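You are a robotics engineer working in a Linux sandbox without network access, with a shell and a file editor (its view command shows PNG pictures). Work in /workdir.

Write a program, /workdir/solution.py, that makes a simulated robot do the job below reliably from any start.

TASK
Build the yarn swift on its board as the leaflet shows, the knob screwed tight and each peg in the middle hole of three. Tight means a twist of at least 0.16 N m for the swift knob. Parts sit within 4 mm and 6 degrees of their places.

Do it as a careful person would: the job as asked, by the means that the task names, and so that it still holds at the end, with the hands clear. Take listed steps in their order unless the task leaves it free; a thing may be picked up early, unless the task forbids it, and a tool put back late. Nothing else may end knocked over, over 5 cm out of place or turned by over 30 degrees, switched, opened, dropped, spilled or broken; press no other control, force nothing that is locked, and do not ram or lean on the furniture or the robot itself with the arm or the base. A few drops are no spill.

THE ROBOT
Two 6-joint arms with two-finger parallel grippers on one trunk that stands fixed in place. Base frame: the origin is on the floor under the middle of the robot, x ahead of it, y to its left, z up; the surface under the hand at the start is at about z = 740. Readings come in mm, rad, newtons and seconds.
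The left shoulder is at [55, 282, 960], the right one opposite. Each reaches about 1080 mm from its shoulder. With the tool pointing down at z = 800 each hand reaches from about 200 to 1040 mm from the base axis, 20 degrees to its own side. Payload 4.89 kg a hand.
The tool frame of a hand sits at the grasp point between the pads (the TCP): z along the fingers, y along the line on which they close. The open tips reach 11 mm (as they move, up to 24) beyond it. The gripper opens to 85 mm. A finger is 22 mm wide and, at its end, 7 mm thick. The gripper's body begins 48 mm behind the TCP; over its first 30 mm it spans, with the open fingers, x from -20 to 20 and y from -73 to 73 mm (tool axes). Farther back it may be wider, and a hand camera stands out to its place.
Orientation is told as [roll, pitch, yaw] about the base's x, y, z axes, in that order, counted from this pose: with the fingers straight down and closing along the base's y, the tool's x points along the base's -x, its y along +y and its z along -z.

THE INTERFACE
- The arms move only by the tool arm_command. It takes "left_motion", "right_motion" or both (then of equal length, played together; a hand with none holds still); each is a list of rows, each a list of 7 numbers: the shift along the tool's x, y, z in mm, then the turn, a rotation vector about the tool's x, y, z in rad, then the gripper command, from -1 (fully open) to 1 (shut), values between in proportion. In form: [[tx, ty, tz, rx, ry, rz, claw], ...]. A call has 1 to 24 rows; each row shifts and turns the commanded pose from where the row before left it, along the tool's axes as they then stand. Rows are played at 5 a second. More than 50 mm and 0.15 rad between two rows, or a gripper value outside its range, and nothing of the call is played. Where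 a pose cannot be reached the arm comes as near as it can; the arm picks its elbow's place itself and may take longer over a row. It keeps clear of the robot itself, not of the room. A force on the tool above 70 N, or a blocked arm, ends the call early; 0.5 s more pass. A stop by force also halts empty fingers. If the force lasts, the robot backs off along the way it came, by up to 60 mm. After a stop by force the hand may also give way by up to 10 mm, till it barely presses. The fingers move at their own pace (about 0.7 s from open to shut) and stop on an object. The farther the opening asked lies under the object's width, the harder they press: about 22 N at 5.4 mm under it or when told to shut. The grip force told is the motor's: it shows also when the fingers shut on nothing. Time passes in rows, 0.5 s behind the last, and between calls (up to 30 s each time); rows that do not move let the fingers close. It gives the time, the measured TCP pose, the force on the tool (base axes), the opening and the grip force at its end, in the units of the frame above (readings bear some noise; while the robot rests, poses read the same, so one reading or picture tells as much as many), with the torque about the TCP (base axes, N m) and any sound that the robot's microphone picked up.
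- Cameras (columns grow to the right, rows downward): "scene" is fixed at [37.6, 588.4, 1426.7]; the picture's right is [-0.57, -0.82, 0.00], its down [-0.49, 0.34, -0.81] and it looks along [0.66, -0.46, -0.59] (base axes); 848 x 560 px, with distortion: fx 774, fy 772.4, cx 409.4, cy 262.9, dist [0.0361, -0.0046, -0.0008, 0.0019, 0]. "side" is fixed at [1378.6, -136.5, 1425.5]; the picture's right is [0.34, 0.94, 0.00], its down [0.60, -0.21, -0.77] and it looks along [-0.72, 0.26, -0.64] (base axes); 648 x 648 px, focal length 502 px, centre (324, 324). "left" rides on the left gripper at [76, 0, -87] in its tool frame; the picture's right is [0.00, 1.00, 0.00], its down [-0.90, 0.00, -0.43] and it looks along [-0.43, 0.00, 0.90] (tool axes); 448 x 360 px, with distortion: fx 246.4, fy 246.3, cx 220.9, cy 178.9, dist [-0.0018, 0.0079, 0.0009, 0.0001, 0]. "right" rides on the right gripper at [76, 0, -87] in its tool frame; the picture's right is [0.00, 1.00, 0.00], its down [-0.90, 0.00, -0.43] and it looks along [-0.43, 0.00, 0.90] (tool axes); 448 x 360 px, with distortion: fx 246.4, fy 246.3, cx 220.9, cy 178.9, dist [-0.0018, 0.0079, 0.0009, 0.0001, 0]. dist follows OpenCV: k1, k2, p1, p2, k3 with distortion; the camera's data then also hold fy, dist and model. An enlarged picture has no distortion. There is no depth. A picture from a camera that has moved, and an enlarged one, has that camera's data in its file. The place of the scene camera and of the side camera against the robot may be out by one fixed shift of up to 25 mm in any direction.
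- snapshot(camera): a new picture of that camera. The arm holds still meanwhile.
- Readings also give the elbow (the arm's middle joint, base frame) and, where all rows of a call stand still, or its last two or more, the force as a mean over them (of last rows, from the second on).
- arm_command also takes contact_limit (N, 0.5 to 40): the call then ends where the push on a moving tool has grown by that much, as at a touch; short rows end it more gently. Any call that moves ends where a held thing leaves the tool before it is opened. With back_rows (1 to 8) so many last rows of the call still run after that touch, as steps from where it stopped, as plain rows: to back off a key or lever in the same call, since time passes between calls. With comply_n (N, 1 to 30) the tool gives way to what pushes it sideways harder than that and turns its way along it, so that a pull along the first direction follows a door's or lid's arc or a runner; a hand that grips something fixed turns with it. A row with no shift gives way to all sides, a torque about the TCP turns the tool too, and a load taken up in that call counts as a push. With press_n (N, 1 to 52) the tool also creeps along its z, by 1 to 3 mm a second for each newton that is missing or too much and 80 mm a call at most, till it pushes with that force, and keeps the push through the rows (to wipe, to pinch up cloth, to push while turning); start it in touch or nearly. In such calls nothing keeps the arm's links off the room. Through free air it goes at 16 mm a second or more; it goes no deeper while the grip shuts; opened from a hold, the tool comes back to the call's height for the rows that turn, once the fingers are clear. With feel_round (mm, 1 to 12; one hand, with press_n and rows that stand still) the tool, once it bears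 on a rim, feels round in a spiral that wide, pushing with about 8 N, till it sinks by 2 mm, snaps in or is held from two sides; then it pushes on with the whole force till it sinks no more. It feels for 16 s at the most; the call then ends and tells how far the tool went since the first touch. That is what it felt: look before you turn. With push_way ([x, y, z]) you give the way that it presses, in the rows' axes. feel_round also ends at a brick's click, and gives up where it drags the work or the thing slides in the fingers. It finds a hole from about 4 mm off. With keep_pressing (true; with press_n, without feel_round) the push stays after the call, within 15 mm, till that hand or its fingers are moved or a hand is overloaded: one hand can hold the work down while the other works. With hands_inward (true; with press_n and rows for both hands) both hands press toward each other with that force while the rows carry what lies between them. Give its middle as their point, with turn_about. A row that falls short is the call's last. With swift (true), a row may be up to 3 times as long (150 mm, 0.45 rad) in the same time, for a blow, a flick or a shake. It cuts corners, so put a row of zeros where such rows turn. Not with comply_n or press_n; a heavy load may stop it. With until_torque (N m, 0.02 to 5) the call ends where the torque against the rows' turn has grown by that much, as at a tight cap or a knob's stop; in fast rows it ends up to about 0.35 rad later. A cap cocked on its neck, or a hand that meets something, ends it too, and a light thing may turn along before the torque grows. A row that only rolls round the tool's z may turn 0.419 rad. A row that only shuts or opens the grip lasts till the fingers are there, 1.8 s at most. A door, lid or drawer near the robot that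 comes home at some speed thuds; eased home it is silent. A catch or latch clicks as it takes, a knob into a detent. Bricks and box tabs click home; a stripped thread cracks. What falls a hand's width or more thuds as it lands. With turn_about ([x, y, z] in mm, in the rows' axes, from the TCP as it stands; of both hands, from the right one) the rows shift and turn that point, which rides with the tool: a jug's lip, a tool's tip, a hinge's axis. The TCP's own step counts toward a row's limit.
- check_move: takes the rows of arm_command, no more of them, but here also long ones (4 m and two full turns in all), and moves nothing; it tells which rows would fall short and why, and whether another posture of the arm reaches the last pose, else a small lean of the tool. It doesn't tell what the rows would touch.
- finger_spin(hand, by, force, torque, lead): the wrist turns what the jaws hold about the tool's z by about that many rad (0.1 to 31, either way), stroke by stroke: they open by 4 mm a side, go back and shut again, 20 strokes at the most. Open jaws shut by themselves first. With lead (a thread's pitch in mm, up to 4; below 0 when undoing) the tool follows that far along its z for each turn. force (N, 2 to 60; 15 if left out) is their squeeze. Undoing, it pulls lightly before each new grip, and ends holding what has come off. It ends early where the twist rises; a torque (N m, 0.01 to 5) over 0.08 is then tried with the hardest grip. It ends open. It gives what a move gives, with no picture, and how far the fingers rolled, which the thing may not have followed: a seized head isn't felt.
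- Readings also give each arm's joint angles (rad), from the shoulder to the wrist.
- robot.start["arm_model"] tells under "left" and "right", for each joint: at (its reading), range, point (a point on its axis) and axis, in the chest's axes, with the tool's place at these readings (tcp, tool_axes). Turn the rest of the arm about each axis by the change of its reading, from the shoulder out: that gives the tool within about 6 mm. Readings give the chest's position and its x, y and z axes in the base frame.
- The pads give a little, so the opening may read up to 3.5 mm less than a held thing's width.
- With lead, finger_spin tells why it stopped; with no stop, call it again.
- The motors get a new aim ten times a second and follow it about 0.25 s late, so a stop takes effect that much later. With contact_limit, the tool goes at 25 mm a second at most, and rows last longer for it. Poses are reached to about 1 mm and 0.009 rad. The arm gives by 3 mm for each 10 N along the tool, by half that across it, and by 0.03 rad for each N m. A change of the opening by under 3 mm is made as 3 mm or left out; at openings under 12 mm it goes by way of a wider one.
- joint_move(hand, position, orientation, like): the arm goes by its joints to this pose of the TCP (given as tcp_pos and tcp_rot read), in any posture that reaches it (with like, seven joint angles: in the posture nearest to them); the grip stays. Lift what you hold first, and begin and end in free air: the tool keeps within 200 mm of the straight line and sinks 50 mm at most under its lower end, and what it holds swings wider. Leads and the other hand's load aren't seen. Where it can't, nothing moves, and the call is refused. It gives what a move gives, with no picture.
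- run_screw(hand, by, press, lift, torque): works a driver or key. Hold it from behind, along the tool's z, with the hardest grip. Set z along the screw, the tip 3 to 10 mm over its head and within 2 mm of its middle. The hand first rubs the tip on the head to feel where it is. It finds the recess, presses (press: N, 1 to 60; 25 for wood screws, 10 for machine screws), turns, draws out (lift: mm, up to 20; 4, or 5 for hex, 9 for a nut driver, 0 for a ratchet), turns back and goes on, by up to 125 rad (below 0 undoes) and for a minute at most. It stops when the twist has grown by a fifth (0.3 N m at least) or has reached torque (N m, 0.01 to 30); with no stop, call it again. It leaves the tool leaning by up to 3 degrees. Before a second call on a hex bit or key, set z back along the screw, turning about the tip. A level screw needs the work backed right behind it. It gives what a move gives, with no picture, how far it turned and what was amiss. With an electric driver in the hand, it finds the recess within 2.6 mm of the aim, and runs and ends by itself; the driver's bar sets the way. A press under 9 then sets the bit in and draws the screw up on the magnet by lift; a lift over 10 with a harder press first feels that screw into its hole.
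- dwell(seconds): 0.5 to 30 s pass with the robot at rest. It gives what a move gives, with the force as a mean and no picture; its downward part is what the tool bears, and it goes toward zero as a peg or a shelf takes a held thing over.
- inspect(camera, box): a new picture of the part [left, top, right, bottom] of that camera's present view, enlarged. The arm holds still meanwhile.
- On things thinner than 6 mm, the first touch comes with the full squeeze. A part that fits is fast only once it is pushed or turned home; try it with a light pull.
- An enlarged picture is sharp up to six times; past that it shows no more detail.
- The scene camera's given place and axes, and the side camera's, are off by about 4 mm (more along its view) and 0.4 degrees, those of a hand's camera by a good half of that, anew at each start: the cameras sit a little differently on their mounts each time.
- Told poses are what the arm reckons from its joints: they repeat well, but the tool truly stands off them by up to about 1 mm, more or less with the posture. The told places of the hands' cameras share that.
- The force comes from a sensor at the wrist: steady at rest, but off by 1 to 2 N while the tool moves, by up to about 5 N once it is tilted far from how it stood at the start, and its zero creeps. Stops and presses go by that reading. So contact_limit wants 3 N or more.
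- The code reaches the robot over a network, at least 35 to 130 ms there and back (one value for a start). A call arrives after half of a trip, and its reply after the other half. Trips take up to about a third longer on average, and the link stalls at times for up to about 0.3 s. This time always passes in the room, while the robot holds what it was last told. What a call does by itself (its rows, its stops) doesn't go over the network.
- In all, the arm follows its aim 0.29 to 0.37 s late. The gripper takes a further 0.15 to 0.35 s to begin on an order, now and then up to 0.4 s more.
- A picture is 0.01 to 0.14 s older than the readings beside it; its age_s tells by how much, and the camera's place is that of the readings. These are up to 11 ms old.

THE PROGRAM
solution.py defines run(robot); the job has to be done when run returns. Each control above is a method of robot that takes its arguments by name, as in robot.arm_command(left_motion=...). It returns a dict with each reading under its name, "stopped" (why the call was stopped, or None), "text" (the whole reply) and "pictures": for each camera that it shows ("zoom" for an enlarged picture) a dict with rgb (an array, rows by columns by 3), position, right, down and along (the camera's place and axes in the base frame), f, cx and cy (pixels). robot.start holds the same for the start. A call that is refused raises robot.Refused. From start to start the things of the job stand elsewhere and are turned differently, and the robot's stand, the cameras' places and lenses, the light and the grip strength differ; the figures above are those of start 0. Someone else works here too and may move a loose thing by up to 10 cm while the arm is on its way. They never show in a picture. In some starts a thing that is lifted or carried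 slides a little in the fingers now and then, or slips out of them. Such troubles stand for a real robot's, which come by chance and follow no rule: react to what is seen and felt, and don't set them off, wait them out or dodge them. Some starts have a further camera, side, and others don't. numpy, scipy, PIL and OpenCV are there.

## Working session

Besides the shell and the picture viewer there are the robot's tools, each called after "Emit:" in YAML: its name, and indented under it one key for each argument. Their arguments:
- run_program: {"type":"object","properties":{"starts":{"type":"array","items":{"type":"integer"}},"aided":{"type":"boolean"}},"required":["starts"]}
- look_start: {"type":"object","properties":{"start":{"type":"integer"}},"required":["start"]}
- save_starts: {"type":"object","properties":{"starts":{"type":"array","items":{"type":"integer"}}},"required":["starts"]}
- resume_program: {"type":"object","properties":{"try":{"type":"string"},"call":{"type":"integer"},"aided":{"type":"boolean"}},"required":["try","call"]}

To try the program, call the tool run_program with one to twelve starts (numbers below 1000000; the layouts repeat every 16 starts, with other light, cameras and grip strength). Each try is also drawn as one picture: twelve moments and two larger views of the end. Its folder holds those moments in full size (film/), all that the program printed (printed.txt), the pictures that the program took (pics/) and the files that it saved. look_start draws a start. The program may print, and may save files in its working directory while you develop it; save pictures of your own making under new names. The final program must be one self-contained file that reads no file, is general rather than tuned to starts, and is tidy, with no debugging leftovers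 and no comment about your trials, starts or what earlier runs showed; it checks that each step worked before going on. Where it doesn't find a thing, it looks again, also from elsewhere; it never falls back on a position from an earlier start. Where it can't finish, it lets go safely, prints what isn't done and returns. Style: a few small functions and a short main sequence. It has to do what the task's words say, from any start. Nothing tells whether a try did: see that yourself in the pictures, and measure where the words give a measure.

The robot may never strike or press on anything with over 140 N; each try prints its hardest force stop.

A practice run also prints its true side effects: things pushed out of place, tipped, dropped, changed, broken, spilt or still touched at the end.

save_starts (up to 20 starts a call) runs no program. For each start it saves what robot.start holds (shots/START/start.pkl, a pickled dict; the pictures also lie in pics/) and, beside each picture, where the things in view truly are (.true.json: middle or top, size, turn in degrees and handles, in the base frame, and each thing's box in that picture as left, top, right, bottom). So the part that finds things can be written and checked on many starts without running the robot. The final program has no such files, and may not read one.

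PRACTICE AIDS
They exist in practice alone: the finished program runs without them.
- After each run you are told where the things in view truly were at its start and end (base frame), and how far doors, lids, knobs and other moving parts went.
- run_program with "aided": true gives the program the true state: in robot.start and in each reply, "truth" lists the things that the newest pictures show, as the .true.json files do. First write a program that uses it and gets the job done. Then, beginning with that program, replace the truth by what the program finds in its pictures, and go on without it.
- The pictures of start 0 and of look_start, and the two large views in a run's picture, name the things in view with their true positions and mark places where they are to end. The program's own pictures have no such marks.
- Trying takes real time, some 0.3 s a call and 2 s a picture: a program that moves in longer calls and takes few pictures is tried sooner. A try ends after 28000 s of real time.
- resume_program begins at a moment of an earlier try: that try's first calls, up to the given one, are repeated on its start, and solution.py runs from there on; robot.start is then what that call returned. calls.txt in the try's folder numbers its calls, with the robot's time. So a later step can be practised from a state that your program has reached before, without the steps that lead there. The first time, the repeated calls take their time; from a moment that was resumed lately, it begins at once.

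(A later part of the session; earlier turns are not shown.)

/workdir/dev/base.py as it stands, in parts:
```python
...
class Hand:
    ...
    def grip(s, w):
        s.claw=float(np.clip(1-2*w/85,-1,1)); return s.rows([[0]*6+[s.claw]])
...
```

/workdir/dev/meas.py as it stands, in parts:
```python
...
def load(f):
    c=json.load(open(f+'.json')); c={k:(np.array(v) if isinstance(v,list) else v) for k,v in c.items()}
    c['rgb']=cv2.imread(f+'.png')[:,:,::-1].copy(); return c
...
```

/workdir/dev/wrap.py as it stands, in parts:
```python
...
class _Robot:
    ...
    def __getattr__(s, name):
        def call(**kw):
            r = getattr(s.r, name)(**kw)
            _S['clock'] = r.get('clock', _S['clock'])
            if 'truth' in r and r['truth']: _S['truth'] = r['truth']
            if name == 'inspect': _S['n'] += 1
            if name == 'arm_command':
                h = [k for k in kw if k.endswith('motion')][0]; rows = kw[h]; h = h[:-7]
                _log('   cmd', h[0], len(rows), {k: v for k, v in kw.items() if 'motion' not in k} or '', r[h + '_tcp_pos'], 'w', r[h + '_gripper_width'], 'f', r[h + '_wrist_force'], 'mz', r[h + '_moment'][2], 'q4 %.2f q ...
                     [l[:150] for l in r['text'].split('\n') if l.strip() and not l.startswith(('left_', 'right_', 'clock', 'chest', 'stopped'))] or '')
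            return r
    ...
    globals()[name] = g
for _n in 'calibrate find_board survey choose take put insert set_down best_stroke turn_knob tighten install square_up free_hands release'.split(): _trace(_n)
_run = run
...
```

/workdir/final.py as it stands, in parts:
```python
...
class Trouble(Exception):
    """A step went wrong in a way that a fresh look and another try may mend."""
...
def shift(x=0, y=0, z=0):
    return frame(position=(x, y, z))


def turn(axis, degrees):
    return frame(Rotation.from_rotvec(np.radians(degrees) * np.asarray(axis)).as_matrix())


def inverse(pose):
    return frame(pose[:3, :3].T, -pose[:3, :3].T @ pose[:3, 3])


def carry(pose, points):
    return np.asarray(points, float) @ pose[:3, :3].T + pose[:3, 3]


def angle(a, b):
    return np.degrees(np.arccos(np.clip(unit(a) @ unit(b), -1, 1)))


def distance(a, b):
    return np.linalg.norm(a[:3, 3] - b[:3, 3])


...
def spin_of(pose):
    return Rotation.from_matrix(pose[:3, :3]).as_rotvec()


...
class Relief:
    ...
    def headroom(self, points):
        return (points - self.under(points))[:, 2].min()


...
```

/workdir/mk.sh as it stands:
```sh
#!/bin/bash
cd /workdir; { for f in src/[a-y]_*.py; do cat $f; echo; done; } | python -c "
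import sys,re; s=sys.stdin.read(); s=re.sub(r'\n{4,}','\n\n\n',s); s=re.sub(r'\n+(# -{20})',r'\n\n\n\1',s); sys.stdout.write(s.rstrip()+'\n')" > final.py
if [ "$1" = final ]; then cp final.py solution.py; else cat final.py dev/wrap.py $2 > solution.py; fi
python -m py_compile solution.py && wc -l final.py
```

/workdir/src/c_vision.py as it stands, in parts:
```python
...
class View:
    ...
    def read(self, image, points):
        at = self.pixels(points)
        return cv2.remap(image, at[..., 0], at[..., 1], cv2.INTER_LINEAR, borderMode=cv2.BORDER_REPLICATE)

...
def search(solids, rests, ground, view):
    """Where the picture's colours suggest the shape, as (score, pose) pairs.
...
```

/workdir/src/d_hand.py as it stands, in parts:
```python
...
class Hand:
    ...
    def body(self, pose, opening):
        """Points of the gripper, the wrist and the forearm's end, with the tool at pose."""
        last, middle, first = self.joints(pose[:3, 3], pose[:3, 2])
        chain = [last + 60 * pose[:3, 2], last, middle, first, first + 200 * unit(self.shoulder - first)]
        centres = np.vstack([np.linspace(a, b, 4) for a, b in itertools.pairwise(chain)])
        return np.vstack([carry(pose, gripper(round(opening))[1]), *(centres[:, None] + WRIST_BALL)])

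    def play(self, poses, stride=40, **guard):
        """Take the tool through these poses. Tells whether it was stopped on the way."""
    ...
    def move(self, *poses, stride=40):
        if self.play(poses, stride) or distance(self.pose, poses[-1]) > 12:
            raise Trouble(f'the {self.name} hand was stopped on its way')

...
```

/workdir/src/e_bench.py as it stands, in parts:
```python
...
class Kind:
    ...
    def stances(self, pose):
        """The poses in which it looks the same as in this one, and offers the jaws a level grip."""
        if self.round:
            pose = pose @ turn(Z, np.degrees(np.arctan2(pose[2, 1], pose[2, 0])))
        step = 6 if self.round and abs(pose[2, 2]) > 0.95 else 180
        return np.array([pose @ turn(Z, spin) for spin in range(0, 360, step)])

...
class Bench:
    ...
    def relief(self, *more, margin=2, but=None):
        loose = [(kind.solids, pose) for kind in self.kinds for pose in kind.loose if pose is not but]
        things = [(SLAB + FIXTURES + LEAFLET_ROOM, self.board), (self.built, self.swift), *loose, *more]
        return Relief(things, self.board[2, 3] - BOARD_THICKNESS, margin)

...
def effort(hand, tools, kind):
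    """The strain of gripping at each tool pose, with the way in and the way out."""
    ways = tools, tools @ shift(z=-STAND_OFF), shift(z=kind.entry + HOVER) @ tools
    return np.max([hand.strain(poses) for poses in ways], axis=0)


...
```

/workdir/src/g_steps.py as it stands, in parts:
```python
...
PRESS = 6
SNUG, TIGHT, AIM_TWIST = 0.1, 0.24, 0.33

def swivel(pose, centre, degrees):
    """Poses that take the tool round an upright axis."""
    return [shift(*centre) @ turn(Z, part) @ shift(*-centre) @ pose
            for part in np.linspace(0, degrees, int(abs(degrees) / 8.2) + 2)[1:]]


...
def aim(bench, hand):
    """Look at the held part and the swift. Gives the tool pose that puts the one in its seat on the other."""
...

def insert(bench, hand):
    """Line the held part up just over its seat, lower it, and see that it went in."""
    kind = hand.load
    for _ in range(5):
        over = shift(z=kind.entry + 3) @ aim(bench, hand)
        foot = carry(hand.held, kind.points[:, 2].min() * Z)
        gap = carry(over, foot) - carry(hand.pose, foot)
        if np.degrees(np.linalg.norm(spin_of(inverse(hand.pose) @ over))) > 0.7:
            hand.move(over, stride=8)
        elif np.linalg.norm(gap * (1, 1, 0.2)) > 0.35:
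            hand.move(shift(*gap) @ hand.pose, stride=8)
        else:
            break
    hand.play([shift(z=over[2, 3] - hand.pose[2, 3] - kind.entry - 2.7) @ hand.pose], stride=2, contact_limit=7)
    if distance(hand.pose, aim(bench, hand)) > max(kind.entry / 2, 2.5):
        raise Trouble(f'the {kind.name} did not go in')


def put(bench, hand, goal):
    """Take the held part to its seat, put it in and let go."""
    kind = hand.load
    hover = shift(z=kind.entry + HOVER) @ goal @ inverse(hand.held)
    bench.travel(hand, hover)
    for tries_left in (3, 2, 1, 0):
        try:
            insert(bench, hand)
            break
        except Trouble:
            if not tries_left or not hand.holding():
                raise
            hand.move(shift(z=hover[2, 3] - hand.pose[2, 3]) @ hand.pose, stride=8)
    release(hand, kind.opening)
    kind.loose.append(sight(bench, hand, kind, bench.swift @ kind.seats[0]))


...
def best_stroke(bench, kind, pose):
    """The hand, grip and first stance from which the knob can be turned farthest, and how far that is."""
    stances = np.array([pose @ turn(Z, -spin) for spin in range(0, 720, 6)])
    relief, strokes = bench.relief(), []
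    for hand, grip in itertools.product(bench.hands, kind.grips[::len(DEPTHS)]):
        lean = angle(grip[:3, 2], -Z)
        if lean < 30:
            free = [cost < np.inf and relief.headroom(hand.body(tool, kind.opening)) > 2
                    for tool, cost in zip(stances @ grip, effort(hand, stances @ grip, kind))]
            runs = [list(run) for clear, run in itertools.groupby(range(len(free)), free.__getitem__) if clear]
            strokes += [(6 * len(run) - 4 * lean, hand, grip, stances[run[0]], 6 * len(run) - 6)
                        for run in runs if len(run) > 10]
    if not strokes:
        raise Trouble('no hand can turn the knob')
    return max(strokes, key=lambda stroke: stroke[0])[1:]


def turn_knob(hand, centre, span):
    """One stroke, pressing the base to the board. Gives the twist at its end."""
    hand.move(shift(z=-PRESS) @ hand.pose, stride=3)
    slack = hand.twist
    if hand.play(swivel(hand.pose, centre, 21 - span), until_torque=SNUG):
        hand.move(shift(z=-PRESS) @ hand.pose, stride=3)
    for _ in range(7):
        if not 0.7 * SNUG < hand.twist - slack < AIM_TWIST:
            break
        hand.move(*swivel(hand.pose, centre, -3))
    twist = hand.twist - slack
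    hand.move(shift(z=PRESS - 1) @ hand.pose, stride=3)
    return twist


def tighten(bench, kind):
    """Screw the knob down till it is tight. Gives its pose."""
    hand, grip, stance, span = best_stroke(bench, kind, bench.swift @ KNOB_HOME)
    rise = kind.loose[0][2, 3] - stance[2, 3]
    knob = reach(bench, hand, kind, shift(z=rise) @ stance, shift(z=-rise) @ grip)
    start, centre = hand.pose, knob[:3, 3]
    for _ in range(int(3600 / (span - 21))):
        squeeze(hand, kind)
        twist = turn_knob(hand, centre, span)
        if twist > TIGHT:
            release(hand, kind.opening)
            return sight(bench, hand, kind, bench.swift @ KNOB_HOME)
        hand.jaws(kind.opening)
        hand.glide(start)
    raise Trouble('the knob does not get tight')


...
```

```bash
cd /workdir && grep -n "" runs/010_start13/log.txt | sed -e 's/\[.The joints allow[^]]*\]//' | awk '/> tighten/,/install peg/' | cut -c1-200 | head -90
```

```text
159: 164.4 > tighten knob
160: 164.4 > best_stroke knob
161: 164.4   stroke left lean 0 330
162: 166.9    cmd l 2  [453.1, 421.6, 1098.6] w 47.7 f [-0.3, 0.2, -0.3] mz 0.0 q4 1.93 q7 -0.36  ["left joints allow a turn about the tool's z of: [2.618, -3.316]"]
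163: 171.7    cmd r 20  [450.6, -419.4, 1102.5] w 48.1 f [-0.3, 0.7, 0.0] mz 0.02 q4 1.92 q7 -0.35  ["right joints allow a turn about the tool's z of: [3.316, -2.618]"]
164: 177.2    cmd l 24  [638.2, 83.1, 939.9] w 47.7 f [-0.5, 0.4, -0.4] mz 0.0 q4 1.50 q7 2.01  ["left joints allow a turn about the tool's z of: [5.061, -1.047]"]
165: 180.1    cmd l 11  [705.7, -39.6, 882.5] w 47.7 f [-0.7, 0.8, -0.1] mz 0.0 q4 1.08 q7 2.86  ["left joints allow a turn about the tool's z of: [5.934, -0.175]"]
166: 180.1   fit#47 knob 0.91 [705.1 -40.8 826.5] tilt 1.0 hd 138.7 moved [-0.6 -1.2 -0.6] err [ 0.1 -0.8 -0.5] true tilt 1 yaw -28.0
167: 181.3    cmd l 2  [705.1, -39.2, 866.0] w 47.7 f [-0.2, -0.2, 0.1] mz 0.01 q4 1.11 q7 2.86  ["left joints allow a turn about the tool's z of: [5.934, -0.175]"]
168: 183.4    cmd l 7 {'contact_limit': 6} [705.2, -40.3, 837.0] w 47.7 f [-0.1, -0.3, 0.0] mz 0.01 q4 1.14 q7 2.87  ["left joints allow a turn about the tool's z of: [5.934, -0.175]"]
169: 184.9    cmd l 2  [705.1, -40.5, 837.1] w 31.3 f [-0.1, 0.2, 0.7] mz -0.01 q4 1.13 q7 2.87  ["left joints allow a turn about the tool's z of: [5.934, -0.175]"]
170: 184.9 > turn_knob left
171: 186.2    cmd l 3  [705.2, -40.6, 836.9] w 31.3 f [-2.6, 1.6, 12.1] mz -0.01 q4 1.13 q7 2.87  ["left joints allow a turn about the tool's z of: [5.934, -0.175]"]
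172: 194.1    cmd l 24 {'until_torque': 0.1} [705.0, -40.5, 834.7] w 31.3 f [-1.3, 0.7, 7.8] mz 0.04 q4 1.12 q7 -0.53  ["left joints allow a turn about the tool's z of: [2.443, -3.491]"]
173: 197.8    cmd l 15 {'until_torque': 0.1} [705.4, -40.7, 834.4] w 31.3 f [2.1, 2.0, 6.2] mz 0.04 q4 1.14 q7 -2.52  ["left joints allow a turn about the tool's z of: [0.524, -5.585]"]
174: 200.0    cmd l 3  [705.4, -40.7, 834.5] w 31.3 f [0.6, 0.4, 0.3] mz 0.02 q4 1.14 q7 -2.52  ["left joints allow a turn about the tool's z of: [0.524, -5.585]"]
175: 200.0   twist 0.05
176: 202.3    cmd l 2  [704.6, -40.1, 836.2] w 47.7 f [-0.1, -0.2, -0.5] mz -0.01 q4 1.14 q7 -2.52  ["left joints allow a turn about the tool's z of: [0.524, -5.585]"]
177: 207.9    cmd l 24  [704.9, -40.3, 835.9] w 47.7 f [0.4, 0.3, -0.5] mz 0.0 q4 1.14 q7 0.55  ["left joints allow a turn about the tool's z of: [3.491, -2.443]"]
178: 212.4    cmd l 19  [705.0, -40.3, 835.6] w 47.7 f [0.4, 0.5, -0.7] mz -0.01 q4 1.14 q7 2.86  ["left joints allow a turn about the tool's z of: [5.76, -0.175]"]
179: 214.1    cmd l 2  [705.0, -40.4, 835.9] w 31.5 f [0.6, 0.0, -0.2] mz 0.0 q4 1.14 q7 2.86  ["left joints allow a turn about the tool's z of: [5.76, -0.175]"]
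180: 214.1 > turn_knob left
181: 215.5    cmd l 4  [705.0, -40.4, 835.9] w 31.5 f [-2.0, 1.5, 11.4] mz 0.0 q4 1.14 q7 2.86  ["left joints allow a turn about the tool's z of: [5.76, -0.175]"]
182: 221.0    cmd l 24 {'until_torque': 0.1} [705.4, -41.2, 835.4] w 31.5 f [-0.5, -1.6, 10.0] mz 0.04 q4 1.11 q7 -0.53  ["left joints allow a turn about the tool's z of: [2.443, -3.491]"]
183: 224.7    cmd l 15 {'until_torque': 0.1} [704.9, -40.8, 835.1] w 31.5 f [-1.3, 1.8, 10.0] mz 0.02 q4 1.15 q7 -2.53  ["left joints allow a turn about the tool's z of: [0.524, -5.585]"]
184: 226.0    cmd l 3  [704.9, -40.9, 835.1] w 31.5 f [0.7, 0.4, 0.2] mz 0.02 q4 1.15 q7 -2.53  ["left joints allow a turn about the tool's z of: [0.524, -5.585]"]
185: 226.0   twist 0.02
186: 227.5    cmd l 2  [704.9, -40.9, 835.1] w 48.1 f [0.2, 0.3, -0.1] mz -0.01 q4 1.15 q7 -2.53  ["left joints allow a turn about the tool's z of: [0.524, -5.585]"]
187: 233.0    cmd l 24  [704.5, -40.6, 834.6] w 48.1 f [0.1, 0.3, -0.5] mz 0.0 q4 1.15 q7 0.56  ["left joints allow a turn about the tool's z of: [3.491, -2.443]"]
188: 237.5    cmd l 19  [705.0, -40.5, 834.8] w 48.1 f [0.3, -0.5, -0.5] mz -0.01 q4 1.14 q7 2.87  ["left joints allow a turn about the tool's z of: [5.934, -0.175]"]
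189: 239.0    cmd l 2  [704.9, -40.5, 835.0] w 31.5 f [0.2, -0.6, -0.4] mz -0.01 q4 1.14 q7 2.87  ["left joints allow a turn about the tool's z of: [5.934, -0.175]"]
190: 239.0 > turn_knob left
191: 240.3    cmd l 3  [705.0, -40.6, 834.9] w 31.5 f [-2.2, 1.0, 11.0] mz -0.02 q4 1.14 q7 2.87  ["left joints allow a turn about the tool's z of: [5.934, -0.175]"]
192: 247.4    cmd l 24 {'until_torque': 0.1} [705.4, -41.4, 834.3] w 31.5 f [-2.4, -1.1, 10.5] mz 0.02 q4 1.11 q7 -0.53  ["left joints allow a turn about the tool's z of: [2.443, -3.491]"]
193: 251.2    cmd l 15 {'until_torque': 0.1} [705.2, -40.8, 834.2] w 31.5 f [-1.7, 1.3, 9.8] mz 0.05 q4 1.15 q7 -2.52  ["left joints allow a turn about the tool's z of: [0.524, -5.585]"]
194: 252.3    cmd l 2  [705.3, -40.8, 834.2] w 31.5 f [-2.0, 1.6, 9.7] mz 0.04 q4 1.15 q7 -2.57  ["left joints allow a turn about the tool's z of: [0.349, -5.585]"]
195: 253.6    cmd l 3  [705.3, -40.8, 834.2] w 31.5 f [0.4, -0.1, 0.3] mz 0.03 q4 1.15 q7 -2.57  ["left joints allow a turn about the tool's z of: [0.349, -5.585]"]
196: 253.6   twist 0.06
197: 255.0    cmd l 2  [705.3, -40.8, 834.2] w 48.1 f [0.0, -0.1, -0.2] mz 0.01 q4 1.15 q7 -2.57  ["left joints allow a turn about the tool's z of: [0.349, -5.585]"]
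198: 260.6    cmd l 24  [704.6, -40.3, 835.9] w 48.1 f [0.4, -0.5, -0.7] mz -0.01 q4 1.14 q7 0.54  ["left joints allow a turn about the tool's z of: [3.491, -2.443]"]
199: 265.1    cmd l 19  [704.9, -40.8, 838.2] w 48.1 f [0.4, -0.7, -0.6] mz -0.01 q4 1.13 q7 2.86  ["left joints allow a turn about the tool's z of: [5.934, -0.175]"]
200: 267.4    cmd l 2  [705.1, -40.7, 838.3] w 31.5 f [0.6, -0.1, 0.0] mz -0.02 q4 1.13 q7 2.86  ["left joints allow a turn about the tool's z of: [5.934, -0.175]"]
201: 267.4 > turn_knob left
202: 268.6    cmd l 3  [705.1, -40.7, 838.3] w 31.5 f [-1.9, 1.2, 11.1] mz -0.02 q4 1.13 q7 2.86  ["left joints allow a turn about the tool's z of: [5.934, -0.175]"]
203: 276.1    cmd l 24 {'until_torque': 0.1} [705.5, -41.7, 837.4] w 31.5 f [0.1, -2.0, 11.0] mz 0.03 q4 1.11 q7 -0.54  ["left joints allow a turn about the tool's z of: [2.443, -3.491]"]
204: 279.8    cmd l 15 {'until_torque': 0.1} [704.4, -41.1, 837.3] w 31.5 f [-0.4, 1.0, 9.6] mz 0.04 q4 1.14 q7 -2.53  ["left joints allow a turn about the tool's z of: [0.524, -5.585]"]
205: 281.1    cmd l 3  [704.4, -41.1, 837.4] w 31.5 f [1.7, 0.0, 0.2] mz 0.03 q4 1.14 q7 -2.53  ["left joints allow a turn about the tool's z of: [0.524, -5.585]"]
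206: 281.1   twist 0.06
207: 282.8    cmd l 2  [704.4, -41.1, 837.4] w 48.1 f [0.5, 0.3, -0.2] mz -0.01 q4 1.14 q7 -2.53  ["left joints allow a turn about the tool's z of: [0.524, -5.585]"]
208: 288.4    cmd l 24  [704.9, -40.6, 837.1] w 48.1 f [0.0, 0.1, -0.3] mz -0.01 q4 1.14 q7 0.55  ["left joints allow a turn about the tool's z of: [3.491, -2.443]"]
209: 292.8    cmd l 19  [704.9, -40.3, 837.0] w 47.7 f [0.1, -0.1, 0.0] mz -0.01 q4 1.15 q7 2.86  ["left joints allow a turn about the tool's z of: [5.934, -0.175]"]
210: 294.5    cmd l 2  [704.9, -40.4, 837.2] w 31.3 f [-0.1, -0.3, 0.2] mz -0.02 q4 1.15 q7 2.86  ["left joints allow a turn about the tool's z of: [5.934, -0.175]"]
211: 294.5 > turn_knob left
212: 295.8    cmd l 3  [704.9, -40.4, 837.1] w 31.5 f [-2.5, 1.6, 11.5] mz -0.02 q4 1.15 q7 2.86  ["left joints allow a turn about the tool's z of: [5.934, -0.175]"]
213: 301.7    cmd l 24 {'until_torque': 0.1} [705.7, -42.0, 836.9] w 31.5 f [-3.6, 1.4, 10.4] mz 0.03 q4 1.10 q7 -0.53  ["left joints allow a turn about the tool's z of: [2.443, -3.491]"]
214: 305.4    cmd l 15 {'until_torque': 0.1} [704.8, -41.2, 836.4] w 31.5 f [-2.2, 1.8, 9.3] mz 0.03 q4 1.15 q7 -2.52  ["left joints allow a turn about the tool's z of: [0.524, -5.585]"]
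215: 306.7    cmd l 3  [704.8, -41.2, 836.4] w 31.5 f [0.0, 0.2, -0.3] mz 0.02 q4 1.15 q7 -2.52  ["left joints allow a turn about the tool's z of: [0.524, -5.585]"]
216: 306.7   twist 0.05
217: 308.2    cmd l 2  [704.8, -41.3, 836.3] w 47.7 f [0.1, -0.4, -0.4] mz 0.0 q4 1.15 q7 -2.52  ["left joints allow a turn about the tool's z of: [0.524, -5.585]"]
218: 313.8    cmd l 24  [704.3, -41.3, 836.1] w 47.7 f [0.4, -0.3, -0.2] mz -0.01 q4 1.14 q7 0.56  ["left joints allow a turn about the tool's z of: [3.491, -2.443]"]
219: 318.3    cmd l 19  [704.1, -40.9, 836.0] w 47.7 f [-0.5, -0.1, -0.3] mz -0.01 q4 1.14 q7 2.87  ["left joints allow a turn about the tool's z of: [5.934, -0.175]"]
220: 319.8    cmd l 2  [704.4, -40.6, 836.3] w 31.5 f [0.7, 0.5, 0.4] mz 0.0 q4 1.14 q7 2.87  ["left joints allow a turn about the tool's z of: [5.934, -0.175]"]
221: 319.8 > turn_knob left
222: 321.1    cmd l 3  [704.4, -40.7, 836.2] w 31.5 f [-2.2, 1.9, 11.5] mz 0.01 q4 1.14 q7 2.87  ["left joints allow a turn about the tool's z of: [5.934, -0.175]"]
223: 327.2    cmd l 24 {'until_torque': 0.1} [706.0, -42.8, 835.8] w 31.5 f [-1.0, -4.5, 9.8] mz 0.04 q4 1.11 q7 -0.53  ["left joints allow a turn about the tool's z of: [2.443, -3.491]"]
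224: 330.9    cmd l 15 {'until_torque': 0.1} [704.0, -42.0, 835.4] w 31.5 f [-5.3, 1.8, 11.7] mz 0.05 q4 1.14 q7 -2.52  ["left joints allow a turn about the tool's z of: [0.524, -5.585]"]
225: 332.2    cmd l 3  [704.1, -41.9, 835.4] w 31.5 f [-2.7, -0.3, 2.3] mz 0.03 q4 1.14 q7 -2.52  ["left joints allow a turn about the tool's z of: [0.524, -5.585]"]
226: 332.2   twist 0.04
227: 333.6    cmd l 2  [705.1, -41.5, 834.4] w 48.1 f [-0.2, -0.3, -0.5] mz 0.01 q4 1.14 q7 -2.52  ["left joints allow a turn about the tool's z of: [0.524, -5.585]"]
228: 339.2    cmd l 24  [704.7, -41.7, 836.9] w 48.1 f [0.4, -0.3, -0.6] mz 0.0 q4 1.13 q7 0.56  ["left joints allow a turn about the tool's z of: [3.491, -2.443]"]
229: 343.7    cmd l 19  [704.9, -41.7, 838.8] w 48.1 f [-0.3, -0.1, -0.9] mz 0.0 q4 1.14 q7 2.86  ["left joints allow a turn about the tool's z of: [5.934, -0.175]"]
230: 345.4    cmd l 2  [705.2, -41.4, 838.9] w 31.9 f [-0.2, 0.1, -0.3] mz 0.02 q4 1.14 q7 2.86  ["left joints allow a turn about the tool's z of: [5.934, -0.175]"]
231: 345.4 > turn_knob left
232: 346.7    cmd l 3  [705.1, -41.4, 838.9] w 31.9 f [-0.1, 2.0, 10.5] mz 0.01 q4 1.14 q7 2.86  ["left joints allow a turn about the tool's z of: [5.934, -0.175]"]
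233: 352.3    cmd l 24 {'until_torque': 0.1} [704.9, -41.8, 838.3] w 31.5 f [-2.5, -4.8, 7.6] mz 0.03 q4 1.11 q7 -0.53  ["left joints allow a turn about the tool's z of: [2.443, -3.491]"]
234: 356.0    cmd l 15 {'until_torque': 0.1} [704.5, -41.3, 837.9] w 31.5 f [-5.7, 3.6, 10.1] mz 0.1 q4 1.14 q7 -2.52  ["left joints allow a turn about the tool's z of: [0.524, -5.585]"]
235: 357.1    cmd l 2  [704.6, -41.3, 837.9] w 31.5 f [-4.4, 1.3, 9.5] mz 0.13 q4 1.14 q7 -2.57  ["left joints allow a turn about the tool's z of: [0.349, -5.585]"]
236: 358.2    cmd l 2  [704.7, -41.3, 837.9] w 31.5 f [-3.9, 1.1, 9.5] mz 0.15 q4 1.14 q7 -2.62  ["left joints allow a turn about the tool's z of: [0.349, -5.585]"]
237: 359.2    cmd l 2  [704.8, -41.3, 837.9] w 31.5 f [-4.1, 0.8, 10.2] mz 0.19 q4 1.14 q7 -2.67  ["left joints allow a turn about the tool's z of: [0.349, -5.585]"]
238: 360.3    cmd l 2  [704.8, -41.3, 837.8] w 31.5 f [-4.4, 0.9, 9.4] mz 0.22 q4 1.14 q7 -2.72  ["left joints allow a turn about the tool's z of: [0.175, -5.76]"]
239: 361.4    cmd l 2  [704.9, -41.2, 837.8] w 31.5 f [-4.7, 1.0, 9.3] mz 0.25 q4 1.14 q7 -2.77  ["left joints allow a turn about the tool's z of: [0.175, -5.76]"]
240: 362.5    cmd l 2  [704.9, -41.3, 837.8] w 31.5 f [-1.5, 1.1, 8.9] mz 0.3 q4 1.14 q7 -2.83  ["left joints allow a turn about the tool's z of: [0.175, -5.76]"]
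241: 363.6    cmd l 2  [705.0, -41.3, 837.8] w 31.5 f [-1.5, 1.0, 9.3] mz 0.29 q4 1.14 q7 -2.88  ["left joints allow a turn about the tool's z of: [0.175, -5.934]"]
242: 364.9    cmd l 3  [704.9, -41.3, 837.8] w 31.5 f [0.5, -0.3, -0.3] mz 0.23 q4 1.14 q7 -2.88  ["left joints allow a turn about the tool's z of: [0.175, -5.934]"]
243: 364.9   twist 0.28
244: 364.9 > release left
245: 366.4    cmd l 2  [704.9, -41.3, 837.8] w 48.1 f [0.3, -0.5, -0.5] mz 0.01 q4 1.14 q7 -2.89  ["left joints allow a turn about the tool's z of: [0.175, -5.934]"]
246: 367.7    cmd l 3  [705.0, -40.7, 883.3] w 48.1 f [0.2, 0.1, -0.8] mz -0.01 q4 1.10 q7 -2.89  ["left joints allow a turn about the tool's z of: [0.175, -5.934]"]
247: 367.7   fit#48 knob 0.85 [706.5 -42.  819.1] tilt 1.0 hd 0.0 moved [ 0.8 -2.4 -0.6] err [ 1.5 -1.   0.1] true tilt 0 yaw -53.0
248: 367.7 > install peg
```

```bash
cd /workdir && grep -n "" runs/010_start13/log.txt | sed -e 's/\[.[a-z]* joints allow.*//' -e 's/true tilt.*//' -e 's/stopped in row.*/STOP/' | awk '/> insert/,/> release/' | grep -v "fit#.* base" | cut -c1-130 | head -75
```

```text
44:  63.7 > insert left
45:  63.7   fit#21 washer 0.95 [705.4 -41.5 834. ] tilt 0.3 hd -23.4 moved [ 1.  -0.4 -0.4] err [0.4 0.5 0. ] 
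47:  65.2    cmd l 3  [704.8, -39.6, 844.0] w 40.3 f [0.2, -0.1, 0.5] mz 0.02 q4 1.12 q7 0.04  
48:  65.2   fit#22 washer 0.95 [705.5 -39.3 823.8] tilt 0.6 hd -23.4 moved [ 0.1 -0.  -0.2] err [ 0.5 -0.3 -0.2] 
50:  66.4    cmd l 2  [704.3, -40.9, 844.0] w 40.3 f [0.0, 0.5, 0.1] mz 0.01 q4 1.12 q7 0.04  
51:  66.4   fit#23 washer 0.95 [704.9 -40.6 823.6] tilt 0.7 hd -23.4 moved [ 0.  -0.  -0.1] err [ 0.9  0.4 -0.4] 
53:  67.7    cmd l 2  [704.9, -39.6, 843.1] w 40.3 f [-0.1, 0.1, 0.3] mz 0.0 q4 1.12 q7 0.04  
54:  67.7   fit#24 washer 0.97 [705.5 -39.4 822.6] tilt 0.9 hd -23.4 moved [ 0.1 -0.  -0. ] err [ 0.5 -0.4 -0.4] 
56:  68.9    cmd l 2  [704.6, -39.7, 844.0] w 40.3 f [0.1, 0.5, 0.0] mz -0.01 q4 1.10 q7 0.04  
57:  68.9   fit#25 washer 0.95 [704.7 -39.6 823.7] tilt 0.2 hd -23.5 moved [-0.  -0.  -0.1] err [ 0.7  0.4 -0.3] 
59:  70.1    cmd l 2  [704.6, -39.7, 844.0] w 40.3 f [0.0, 0.5, 0.0] mz -0.01 q4 1.10 q7 0.04  
60:  75.4    cmd l 23 {'contact_limit': 7} [704.5, -40.1, 799.9] w 40.3 f [-0.4, -0.3, 0.3] mz 0.01 q4 1.13 q7 0.04  
61:  75.4   fit#26 washer 0.96 [704.9 -40.2 779.3] tilt 0.7 hd -23.5 moved [ 0.1 -0.1 -0.3] err [ 0.9 -0.2 -0.7] 
63:  75.4 > release left
81: 101.1 > insert right
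82: 101.1   fit#29 pale 0.89 [704.9 -39.  838.2] tilt 0.5 hd 90.8 moved [-0.  -0.1 -0.4] err [-0.1  0.   0.2] 
84: 102.5    cmd r 3  [705.0, -8.8, 846.1] w 27.9 f [-0.2, -0.3, -1.0] mz 0.0 q4 1.24 q7 -1.20  
85: 102.5   fit#30 pale 0.90 [705.2 -39.9 827.7] tilt 0.5 hd 90.8 moved [-0.  0. -0.] err [ 0.2  0.1 -0.3] 
87: 103.8    cmd r 2  [704.0, -9.1, 846.8] w 27.9 f [0.3, -0.7, -0.7] mz 0.0 q4 1.24 q7 -1.20  
88: 103.8   fit#31 pale 0.89 [704.2 -40.2 828.5] tilt 0.5 hd 90.8 moved [ 0.  0. -0.] err [ 0.2 -0.2 -0.5] 
90: 105.1    cmd r 2  [705.0, -8.7, 846.0] w 27.9 f [-0.2, -0.3, -1.0] mz 0.01 q4 1.24 q7 -1.20  
91: 105.1   fit#32 pale 0.90 [705.3 -40.  827.8] tilt 0.5 hd 90.8 moved [-0.  0. -0.] err [ 0.3  0.  -0.2] 
93: 106.4    cmd r 2  [704.2, -8.8, 845.7] w 27.9 f [-0.9, -0.4, -1.0] mz 0.01 q4 1.24 q7 -1.20  
94: 106.4   fit#33 pale 0.90 [704.3 -40.5 827.6] tilt 0.4 hd 90.8 moved [-0. -0.  0.] err [ 0.3 -0.5 -0.4] 
96: 107.7    cmd r 2  [705.1, -8.8, 846.3] w 27.9 f [-0.7, -0.5, -1.1] mz 0.0 q4 1.24 q7 -1.20  
97: 112.2    cmd r 19 {'contact_limit': 7} [705.3, -8.8, 811.8] w 27.9 f [-0.1, 0.1, -0.9] mz 0.01 q4 1.26 q7 -1.20  
98: 112.2   fit#34 pale 0.97 [705.4 -40.2 793.7] tilt 0.3 hd 90.8 moved [ 0.1 -0.3  0.2] err [-0.6 -0.2 -0.3] 
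100: 112.2 > release right
117: 132.4 > insert right
118: 132.4   fit#37 dark 0.96 [704.5 -39.5 829.2] tilt 0.5 hd 1.2 moved [ 0.   0.  -0.6] err [ 0.5 -0.5 -0.8] 
120: 134.0    cmd r 3  [659.9, -41.7, 836.2] w 27.9 f [0.0, -0.2, -0.8] mz 0.02 q4 1.48 q7 0.35  
121: 134.0   fit#38 dark 0.94 [705.1 -40.6 818.2] tilt 0.5 hd 1.2 moved [-0.  0. -0.] err [ 0.1 -0.6 -0.8] 
123: 137.3    cmd r 14 {'contact_limit': 7} [659.9, -41.6, 819.6] w 27.9 f [-0.1, -0.8, 2.3] mz 0.02 q4 1.49 q7 0.36 STOP
124: 137.3   fit#39 dark 0.94 [705.  -40.6 801.9] tilt 0.6 hd 1.2 moved [-0. -0.  0.] err [-0.  -0.6 -0.1] 
126: 137.3 > release right
143: 156.2 > insert right
144: 156.2   fit#42 knob 0.92 [707.7 -39.7 845.4] tilt 1.3 hd 14.3 moved [ 0.3  0.  -0.6] err [ 0.7  0.3 -0.6] 
146: 158.0    cmd r 3  [704.8, -41.0, 853.0] w 31.5 f [0.1, 0.1, -0.4] mz 0.02 q4 1.31 q7 0.10  
147: 158.0   fit#43 knob 0.88 [705.6 -40.4 834.1] tilt 0.1 hd 14.3 moved [ 0.2  0.  -0.1] err [ 0.6 -0.4 -0.9] 
149: 159.4    cmd r 2  [704.4, -39.7, 853.8] w 31.5 f [0.2, 0.0, -0.1] mz 0.02 q4 1.30 q7 0.10  
150: 159.4   fit#44 knob 0.87 [705.5 -39.6 835.1] tilt 0.2 hd 14.3 moved [ 0. -0. -0.] err [ 0.5 -0.6 -0.9] 
152: 161.3    cmd r 5 {'contact_limit': 7} [704.3, -40.0, 846.4] w 31.5 f [-0.5, -0.9, -0.4] mz 0.01 q4 1.31 q7 0.10  
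153: 161.3   fit#45 knob 0.82 [705.3 -39.5 827.5] tilt 0.1 hd 14.3 moved [-0.2 -0.   0.2] err [ 0.3 -0.5 -0.5] 
155: 161.3 > release right
263: 392.9 > insert right
264: 392.9   fit#50 peg 0.87 [855.7 -36.8 857.4] tilt 1.0 hd 23.4 moved [ 0.1  0.2 -0.2] err [ 0.7  0.2 -0.6] 
266: 394.4    cmd r 3  [854.4, -44.6, 896.2] w 17.2 f [0.3, 0.2, -0.3] mz -0.01 q4 0.72 q7 -0.12  
267: 394.4   fit#51 peg 0.86 [854.7 -44.  848.8] tilt 0.4 hd 23.4 moved [-0.2 -0.1  0.3] err [ 0.7  0.  -0.2] 
269: 395.8    cmd r 2  [855.2, -44.2, 896.4] w 17.2 f [0.0, 0.2, -0.4] mz 0.0 q4 0.71 q7 -0.12  
270: 395.8   fit#52 peg 0.85 [855.3 -43.7 848.7] tilt 0.4 hd 23.3 moved [-0.1 -0.1  0.1] err [ 0.3 -0.7 -0.3] 
272: 398.9    cmd r 11 {'contact_limit': 7} [855.5, -44.2, 876.4] w 17.2 f [0.6, -0.5, -0.4] mz 0.02 q4 0.74 q7 -0.12  
273: 398.9   fit#53 peg 0.92 [855.3 -43.9 829.8] tilt 0.8 hd 23.4 moved [-0.3 -0.1  0.6] err [ 0.3 -0.9  0.8] 
275: 398.9 > release right
293: 423.2 > insert left
294: 423.2   fit#56 peg 0.82 [708.  107.8 859.7] tilt 0.5 hd -17.9 moved [ 0.6 -0.4 -0.6] err [-0.  -0.2 -1.3] 
296: 424.8    cmd l 3  [706.5, 109.3, 897.2] w 17.6 f [0.3, 0.0, -0.2] mz 0.01 q4 1.37 q7 -0.05  
297: 424.8   fit#57 peg 0.85 [706.4 109.5 848.3] tilt 0.6 hd -17.9 moved [ 0.1 -0.1 -0.2] err [ 0.4  0.5 -0.7] 
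299: 428.1    cmd l 11 {'contact_limit': 7} [706.3, 109.8, 878.6] w 17.6 f [-0.2, -0.6, -0.2] mz 0.01 q4 1.40 q7 -0.05  
300: 428.1   fit#58 peg 0.90 [706.7 109.5 829.9] tilt 0.7 hd -17.9 moved [-0.1 -0.   0.1] err [ 0.7 -0.5 -1.1] 
302: 428.1 > release left
320: 451.0 > insert right
321: 451.0   fit#61 peg 0.86 [ 703.9 -189.7  860. ] tilt 0.6 hd 12.2 moved [0.2 0.3 0.2] err [-0.1  0.3 -0. ] 
323: 452.5    cmd r 3  [702.8, -191.1, 896.0] w 17.2 f [-0.2, 0.1, -0.1] mz 0.01 q4 1.59 q7 -0.07  
324: 452.5   fit#62 peg 0.89 [ 703.6 -191.2  848.7] tilt 0.6 hd 12.2 moved [ 0.   0.  -0.1] err [ 0.6 -0.2 -0.3] 
326: 453.9    cmd r 2  [703.2, -192.2, 896.0] w 17.2 f [-0.1, -0.2, -0.2] mz 0.01 q4 1.59 q7 -0.07  
327: 453.9   fit#63 peg 0.87 [ 703.8 -192.   848.7] tilt 0.6 hd 12.2 moved [ 0.  0. -0.] err [ 0.8 -0.  -0.3] 
329: 455.2    cmd r 2  [703.5, -190.7, 896.1] w 17.2 f [-0.1, 0.0, -0.1] mz -0.01 q4 1.58 q7 -0.07  
330: 455.2   fit#64 peg 0.87 [ 704.7 -190.6  848.4] tilt 0.6 hd 12.2 moved [ 0.1  0.  -0.1] err [ 0.7  0.4 -0.6] 
332: 456.6    cmd r 2  [702.6, -191.1, 896.2] w 17.2 f [0.2, -0.1, -0.3] mz 0.02 q4 1.59 q7 -0.07  
333: 456.6   fit#65 peg 0.87 [ 703.8 -191.1  848.4] tilt 0.5 hd 12.2 moved [0. 0. 0.] err [ 0.8 -0.1 -0.6] 
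335: 459.8    cmd r 11 {'contact_limit': 7} [702.4, -191.6, 876.3] w 17.2 f [0.0, -0.3, 0.3] mz 0.03 q4 1.61 q7 -0.07  
336: 459.8   fit#66 peg 0.94 [ 703.3 -191.3  828.9] tilt 0.6 hd 12.2 moved [ 0.  -0.  -0.1] err [ 0.3 -0.3 -0.1] 
338: 459.8 > release right
356: 483.1 > insert left
357: 483.1   fit#69 peg 0.84 [556.4 -40.7 859.5] tilt 1.0 hd -28.1 moved [ 0.1 -0.6  0.1] err [ 0.4  0.3 -0.5] 
```

```bash
cd /workdir && df -h . | tail -1 && du -sh runs/010_start13 && ls runs/010_start13 && python - <<'E'
import re
p='src/g_steps.py'; s=open(p).read()
a=s.index('def insert('); b=s.index('def put(')
s=s[:a]+'''def line_up(bench, hand):
    """Bring the held part to just over its seat. Gives the tool's height with the part in the seat."""
    kind = hand.load
    for share in (1, 0.6, 0.6, 0.6):
        seated = aim(bench, hand)
        over, foot = shift(z=kind.entry + 3) @ seated, carry(hand.held, kind.points[:, 2].min() * Z)
        gap = carry(over, foot) - carry(hand.pose, foot)
        if np.degrees(np.linalg.norm(spin_of(inverse(hand.pose) @ over))) > 0.8:
            hand.move(over, stride=8)
        elif np.linalg.norm(gap * (1, 1, 0.2)) > 0.5:
            hand.move(shift(*share * gap) @ hand.pose, stride=8)
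        else:
            break
    return seated[2, 3]


def insert(bench, hand):
    """Lower the held part into its seat, stirring it lightly where it catches, and see that it went in."""
    height = line_up(bench, hand)
    for radius in (0, 0.7, 1.2, 1.8):
        if radius:
            circle = [carry(turn(Z, way), (radius, 0, -0.5)) for way in range(0, 361, 45)]
            hand.move(*(shift(*step) @ hand.pose for step in [*circle, (0, 0, -0.5)]))
        hand.play([shift(z=height + 0.3 - hand.pose[2, 3]) @ hand.pose], stride=2, contact_limit=5)
        if hand.pose[2, 3] < height + 2.5:
            break
    if distance(hand.pose, aim(bench, hand)) > 3.5:
        raise Trouble(f'the {hand.load.name} did not go in')


'''+s[b:]
s=s.replace('''            free = [cost < np.inf and relief.headroom(hand.body(tool, kind.opening)) > 2
                    for tool, cost in zip(stances @ grip, effort(hand, stances @ grip, kind))]
            runs = [list(run) for clear, run in itertools.groupby(range(len(free)), free.__getitem__) if clear]
            strokes += [(6 * len(run) - 4 * lean, hand, grip, stances[run[0]], 6 * len(run) - 6)
                        for run in runs if len(run) > 10]''','''            costs = effort(hand, stances @ grip, kind)
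            free = [cost < np.inf and relief.headroom(hand.body(tool, kind.opening)) > 2
                    for tool, cost in zip(stances @ grip, costs)]
            runs = [list(run) for clear, run in itertools.groupby(range(len(free)), free.__getitem__) if clear]
            strokes += [(len(run) - 10 * costs[run].mean(), hand, grip, stances[run[0]], 6 * len(run) - 6)
                        for run in runs if len(run) > 10]''')
s=s.replace('''        lean = angle(grip[:3, 2], -Z)
        if lean < 30:''','''        if angle(grip[:3, 2], -Z) < 30:''')
a=s.index('def turn_knob('); b=s.index('def tighten(')
s=s[:a]+'''def turn_knob(hand, centre, span):
    """One stroke, pressing the base to the board so that it can't turn along. Gives the twist reached."""
    hand.move(shift(z=-PRESS) @ hand.pose, stride=3)
    slack, give = hand.twist, PRESS
    if hand.play(swivel(hand.pose, centre, LAST_BIT - span), until_torque=SNUG):
        give = 0
    if not give or hand.twist - slack > SNUG:
        hand.move(shift(z=give - 1.6 * PRESS) @ hand.pose, stride=3)
        give = 1.6 * PRESS
        for _ in range(LAST_BIT // 4):
            if hand.twist - slack < TIGHT:
                hand.move(*swivel(hand.pose, centre, -4))
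    twist = hand.twist - slack
    hand.move(shift(z=give - 1) @ hand.pose, stride=3)
    return twist


'''+s[b:]
s=s.replace('SNUG, TIGHT, AIM_TWIST = 0.1, 0.24, 0.33','SNUG, TIGHT = 0.1, 0.27\nLAST_BIT = 24')
s=s.replace('int(3600 / (span - 21))','3600 // (span - LAST_BIT)')
open(p,'w').write(s)

p='dev/wrap.py'; s=open(p).read()
s=s.replace("if l.strip() and not l.startswith(('left_', 'right_', 'clock', 'chest', 'stopped'))]","if l.strip() and not l.startswith(('left_', 'right_', 'clock', 'chest', 'stopped')) and 'joints allow' not in l]")
s=s.replace("r['stopped'] or '',","'STOP ' + r['stopped'][:90] if r['stopped'] else '',")
s=s.replace("free_hands release'","free_hands release line_up'")
open(p,'w').write(s)
E
cat > summ.py <<'E'
#!/usr/bin/env python
"""compact summary of try folders: summ.py 011 [-v]"""
import sys,glob,re,collections,os
for d in sorted(glob.glob('/workdir/runs/%s*'%sys.argv[1]),key=lambda d:int(d.split('start')[1])):
    if not os.path.exists(d+'/log.txt'): print(d,'no log'); continue
    L=open(d+'/log.txt').read().split('\n'); n=int(d.split('start')[1])
    step=''; sc=collections.defaultdict(list); tw=[]; out=[]; fmax=0; plans=[]; last=None; stirs=0
    for i,l in enumerate(L):
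        m=re.match(r'\s*([\d.]+) (.*)',l)
        if not m:
            if l.strip(): out.append('   '+l[:160])
            continue
        t,r=m.groups()
        if r.startswith('> '): step=r[2:]
        elif r.startswith('! '):
            msg=r.split(' ',2)[2]
            if last!=(t,msg): out.append('   %s %s'%(t,r))
            last=(t,msg)
        elif 'fit#' in r:
            w=r.split()
            if not step.startswith(('survey','calib')): sc[w[1]].append(float(w[2]))
        elif r.strip().startswith('twist'): tw.append(r.split()[1])
        elif r.strip().startswith('plan'):
            w=r.split(); plans.append('%s%s'%(w[1][0],w[5]))
        elif r.strip().startswith('stroke'): plans.append('['+' '.join(r.split()[1:])+']')
        elif r.strip().startswith('cmd'):
            f=re.search(r' f \[([^\]]*)\]',r); F=sum(float(x)**2 for x in f.group(1).split(','))**.5
            if not step.startswith('turn_knob'): fmax=max(fmax,F)
            if 'STOP' in r and 'until_torque' not in r: out.append('   %s stop in %s z%s F%.1f'%(t,step,re.search(r'([\d.]+)\] w',r).group(1),F))
            x=re.search(r"\[['\"](.*)\]$",r)
            if x: out.append('   %s %s: %s'%(t,step,x.group(1)[:110]))
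    print('%s L%d t=%s Fmax %.0f | %s | tw %s | min'%(os.path.basename(d),n%16,t,fmax,' '.join(plans),' '.join(tw[-2:])+'(%d)'%len(tw)),' '.join('%s %.2f'%(k[:4],min(v)) for k,v in sc.items()))
    k=int(sys.argv[2]) if len(sys.argv)>2 else 8
    for o in out[:k]: print(o)
    if len(out)>k: print('   ... %d more'%(len(out)-k))
E
chmod +x summ.py; ./mk.sh; ./summ.py 010 3 | cut -c1-200
```

```text
/dev/vda        252G  2.0G   80G   3% /
54M	runs/010_start13
calls.txt
film
film.png
fits.pkl
log.txt
pics
printed.txt
solution.py
1055 final.py
010_start13 L13 t=509.0 Fmax 2 | l-0 r-0 r-0 r-0 [left lean 0 330] r-5 l-0 r-5 l-0 | tw 0.04 0.28(7) | min base 0.70 wash 0.85 pale 0.89 dark 0.86 knob 0.76 peg 0.82
   3.4 find_board: right joints allow a turn about the tool's z of: [3.316, -2.618]"
   6.2 find_board: left joints allow a turn about the tool's z of: [3.142, -2.793]"
   11.3 find_board: left joints allow a turn about the tool's z of: [2.618, -3.316]"
   ... 187 more
```

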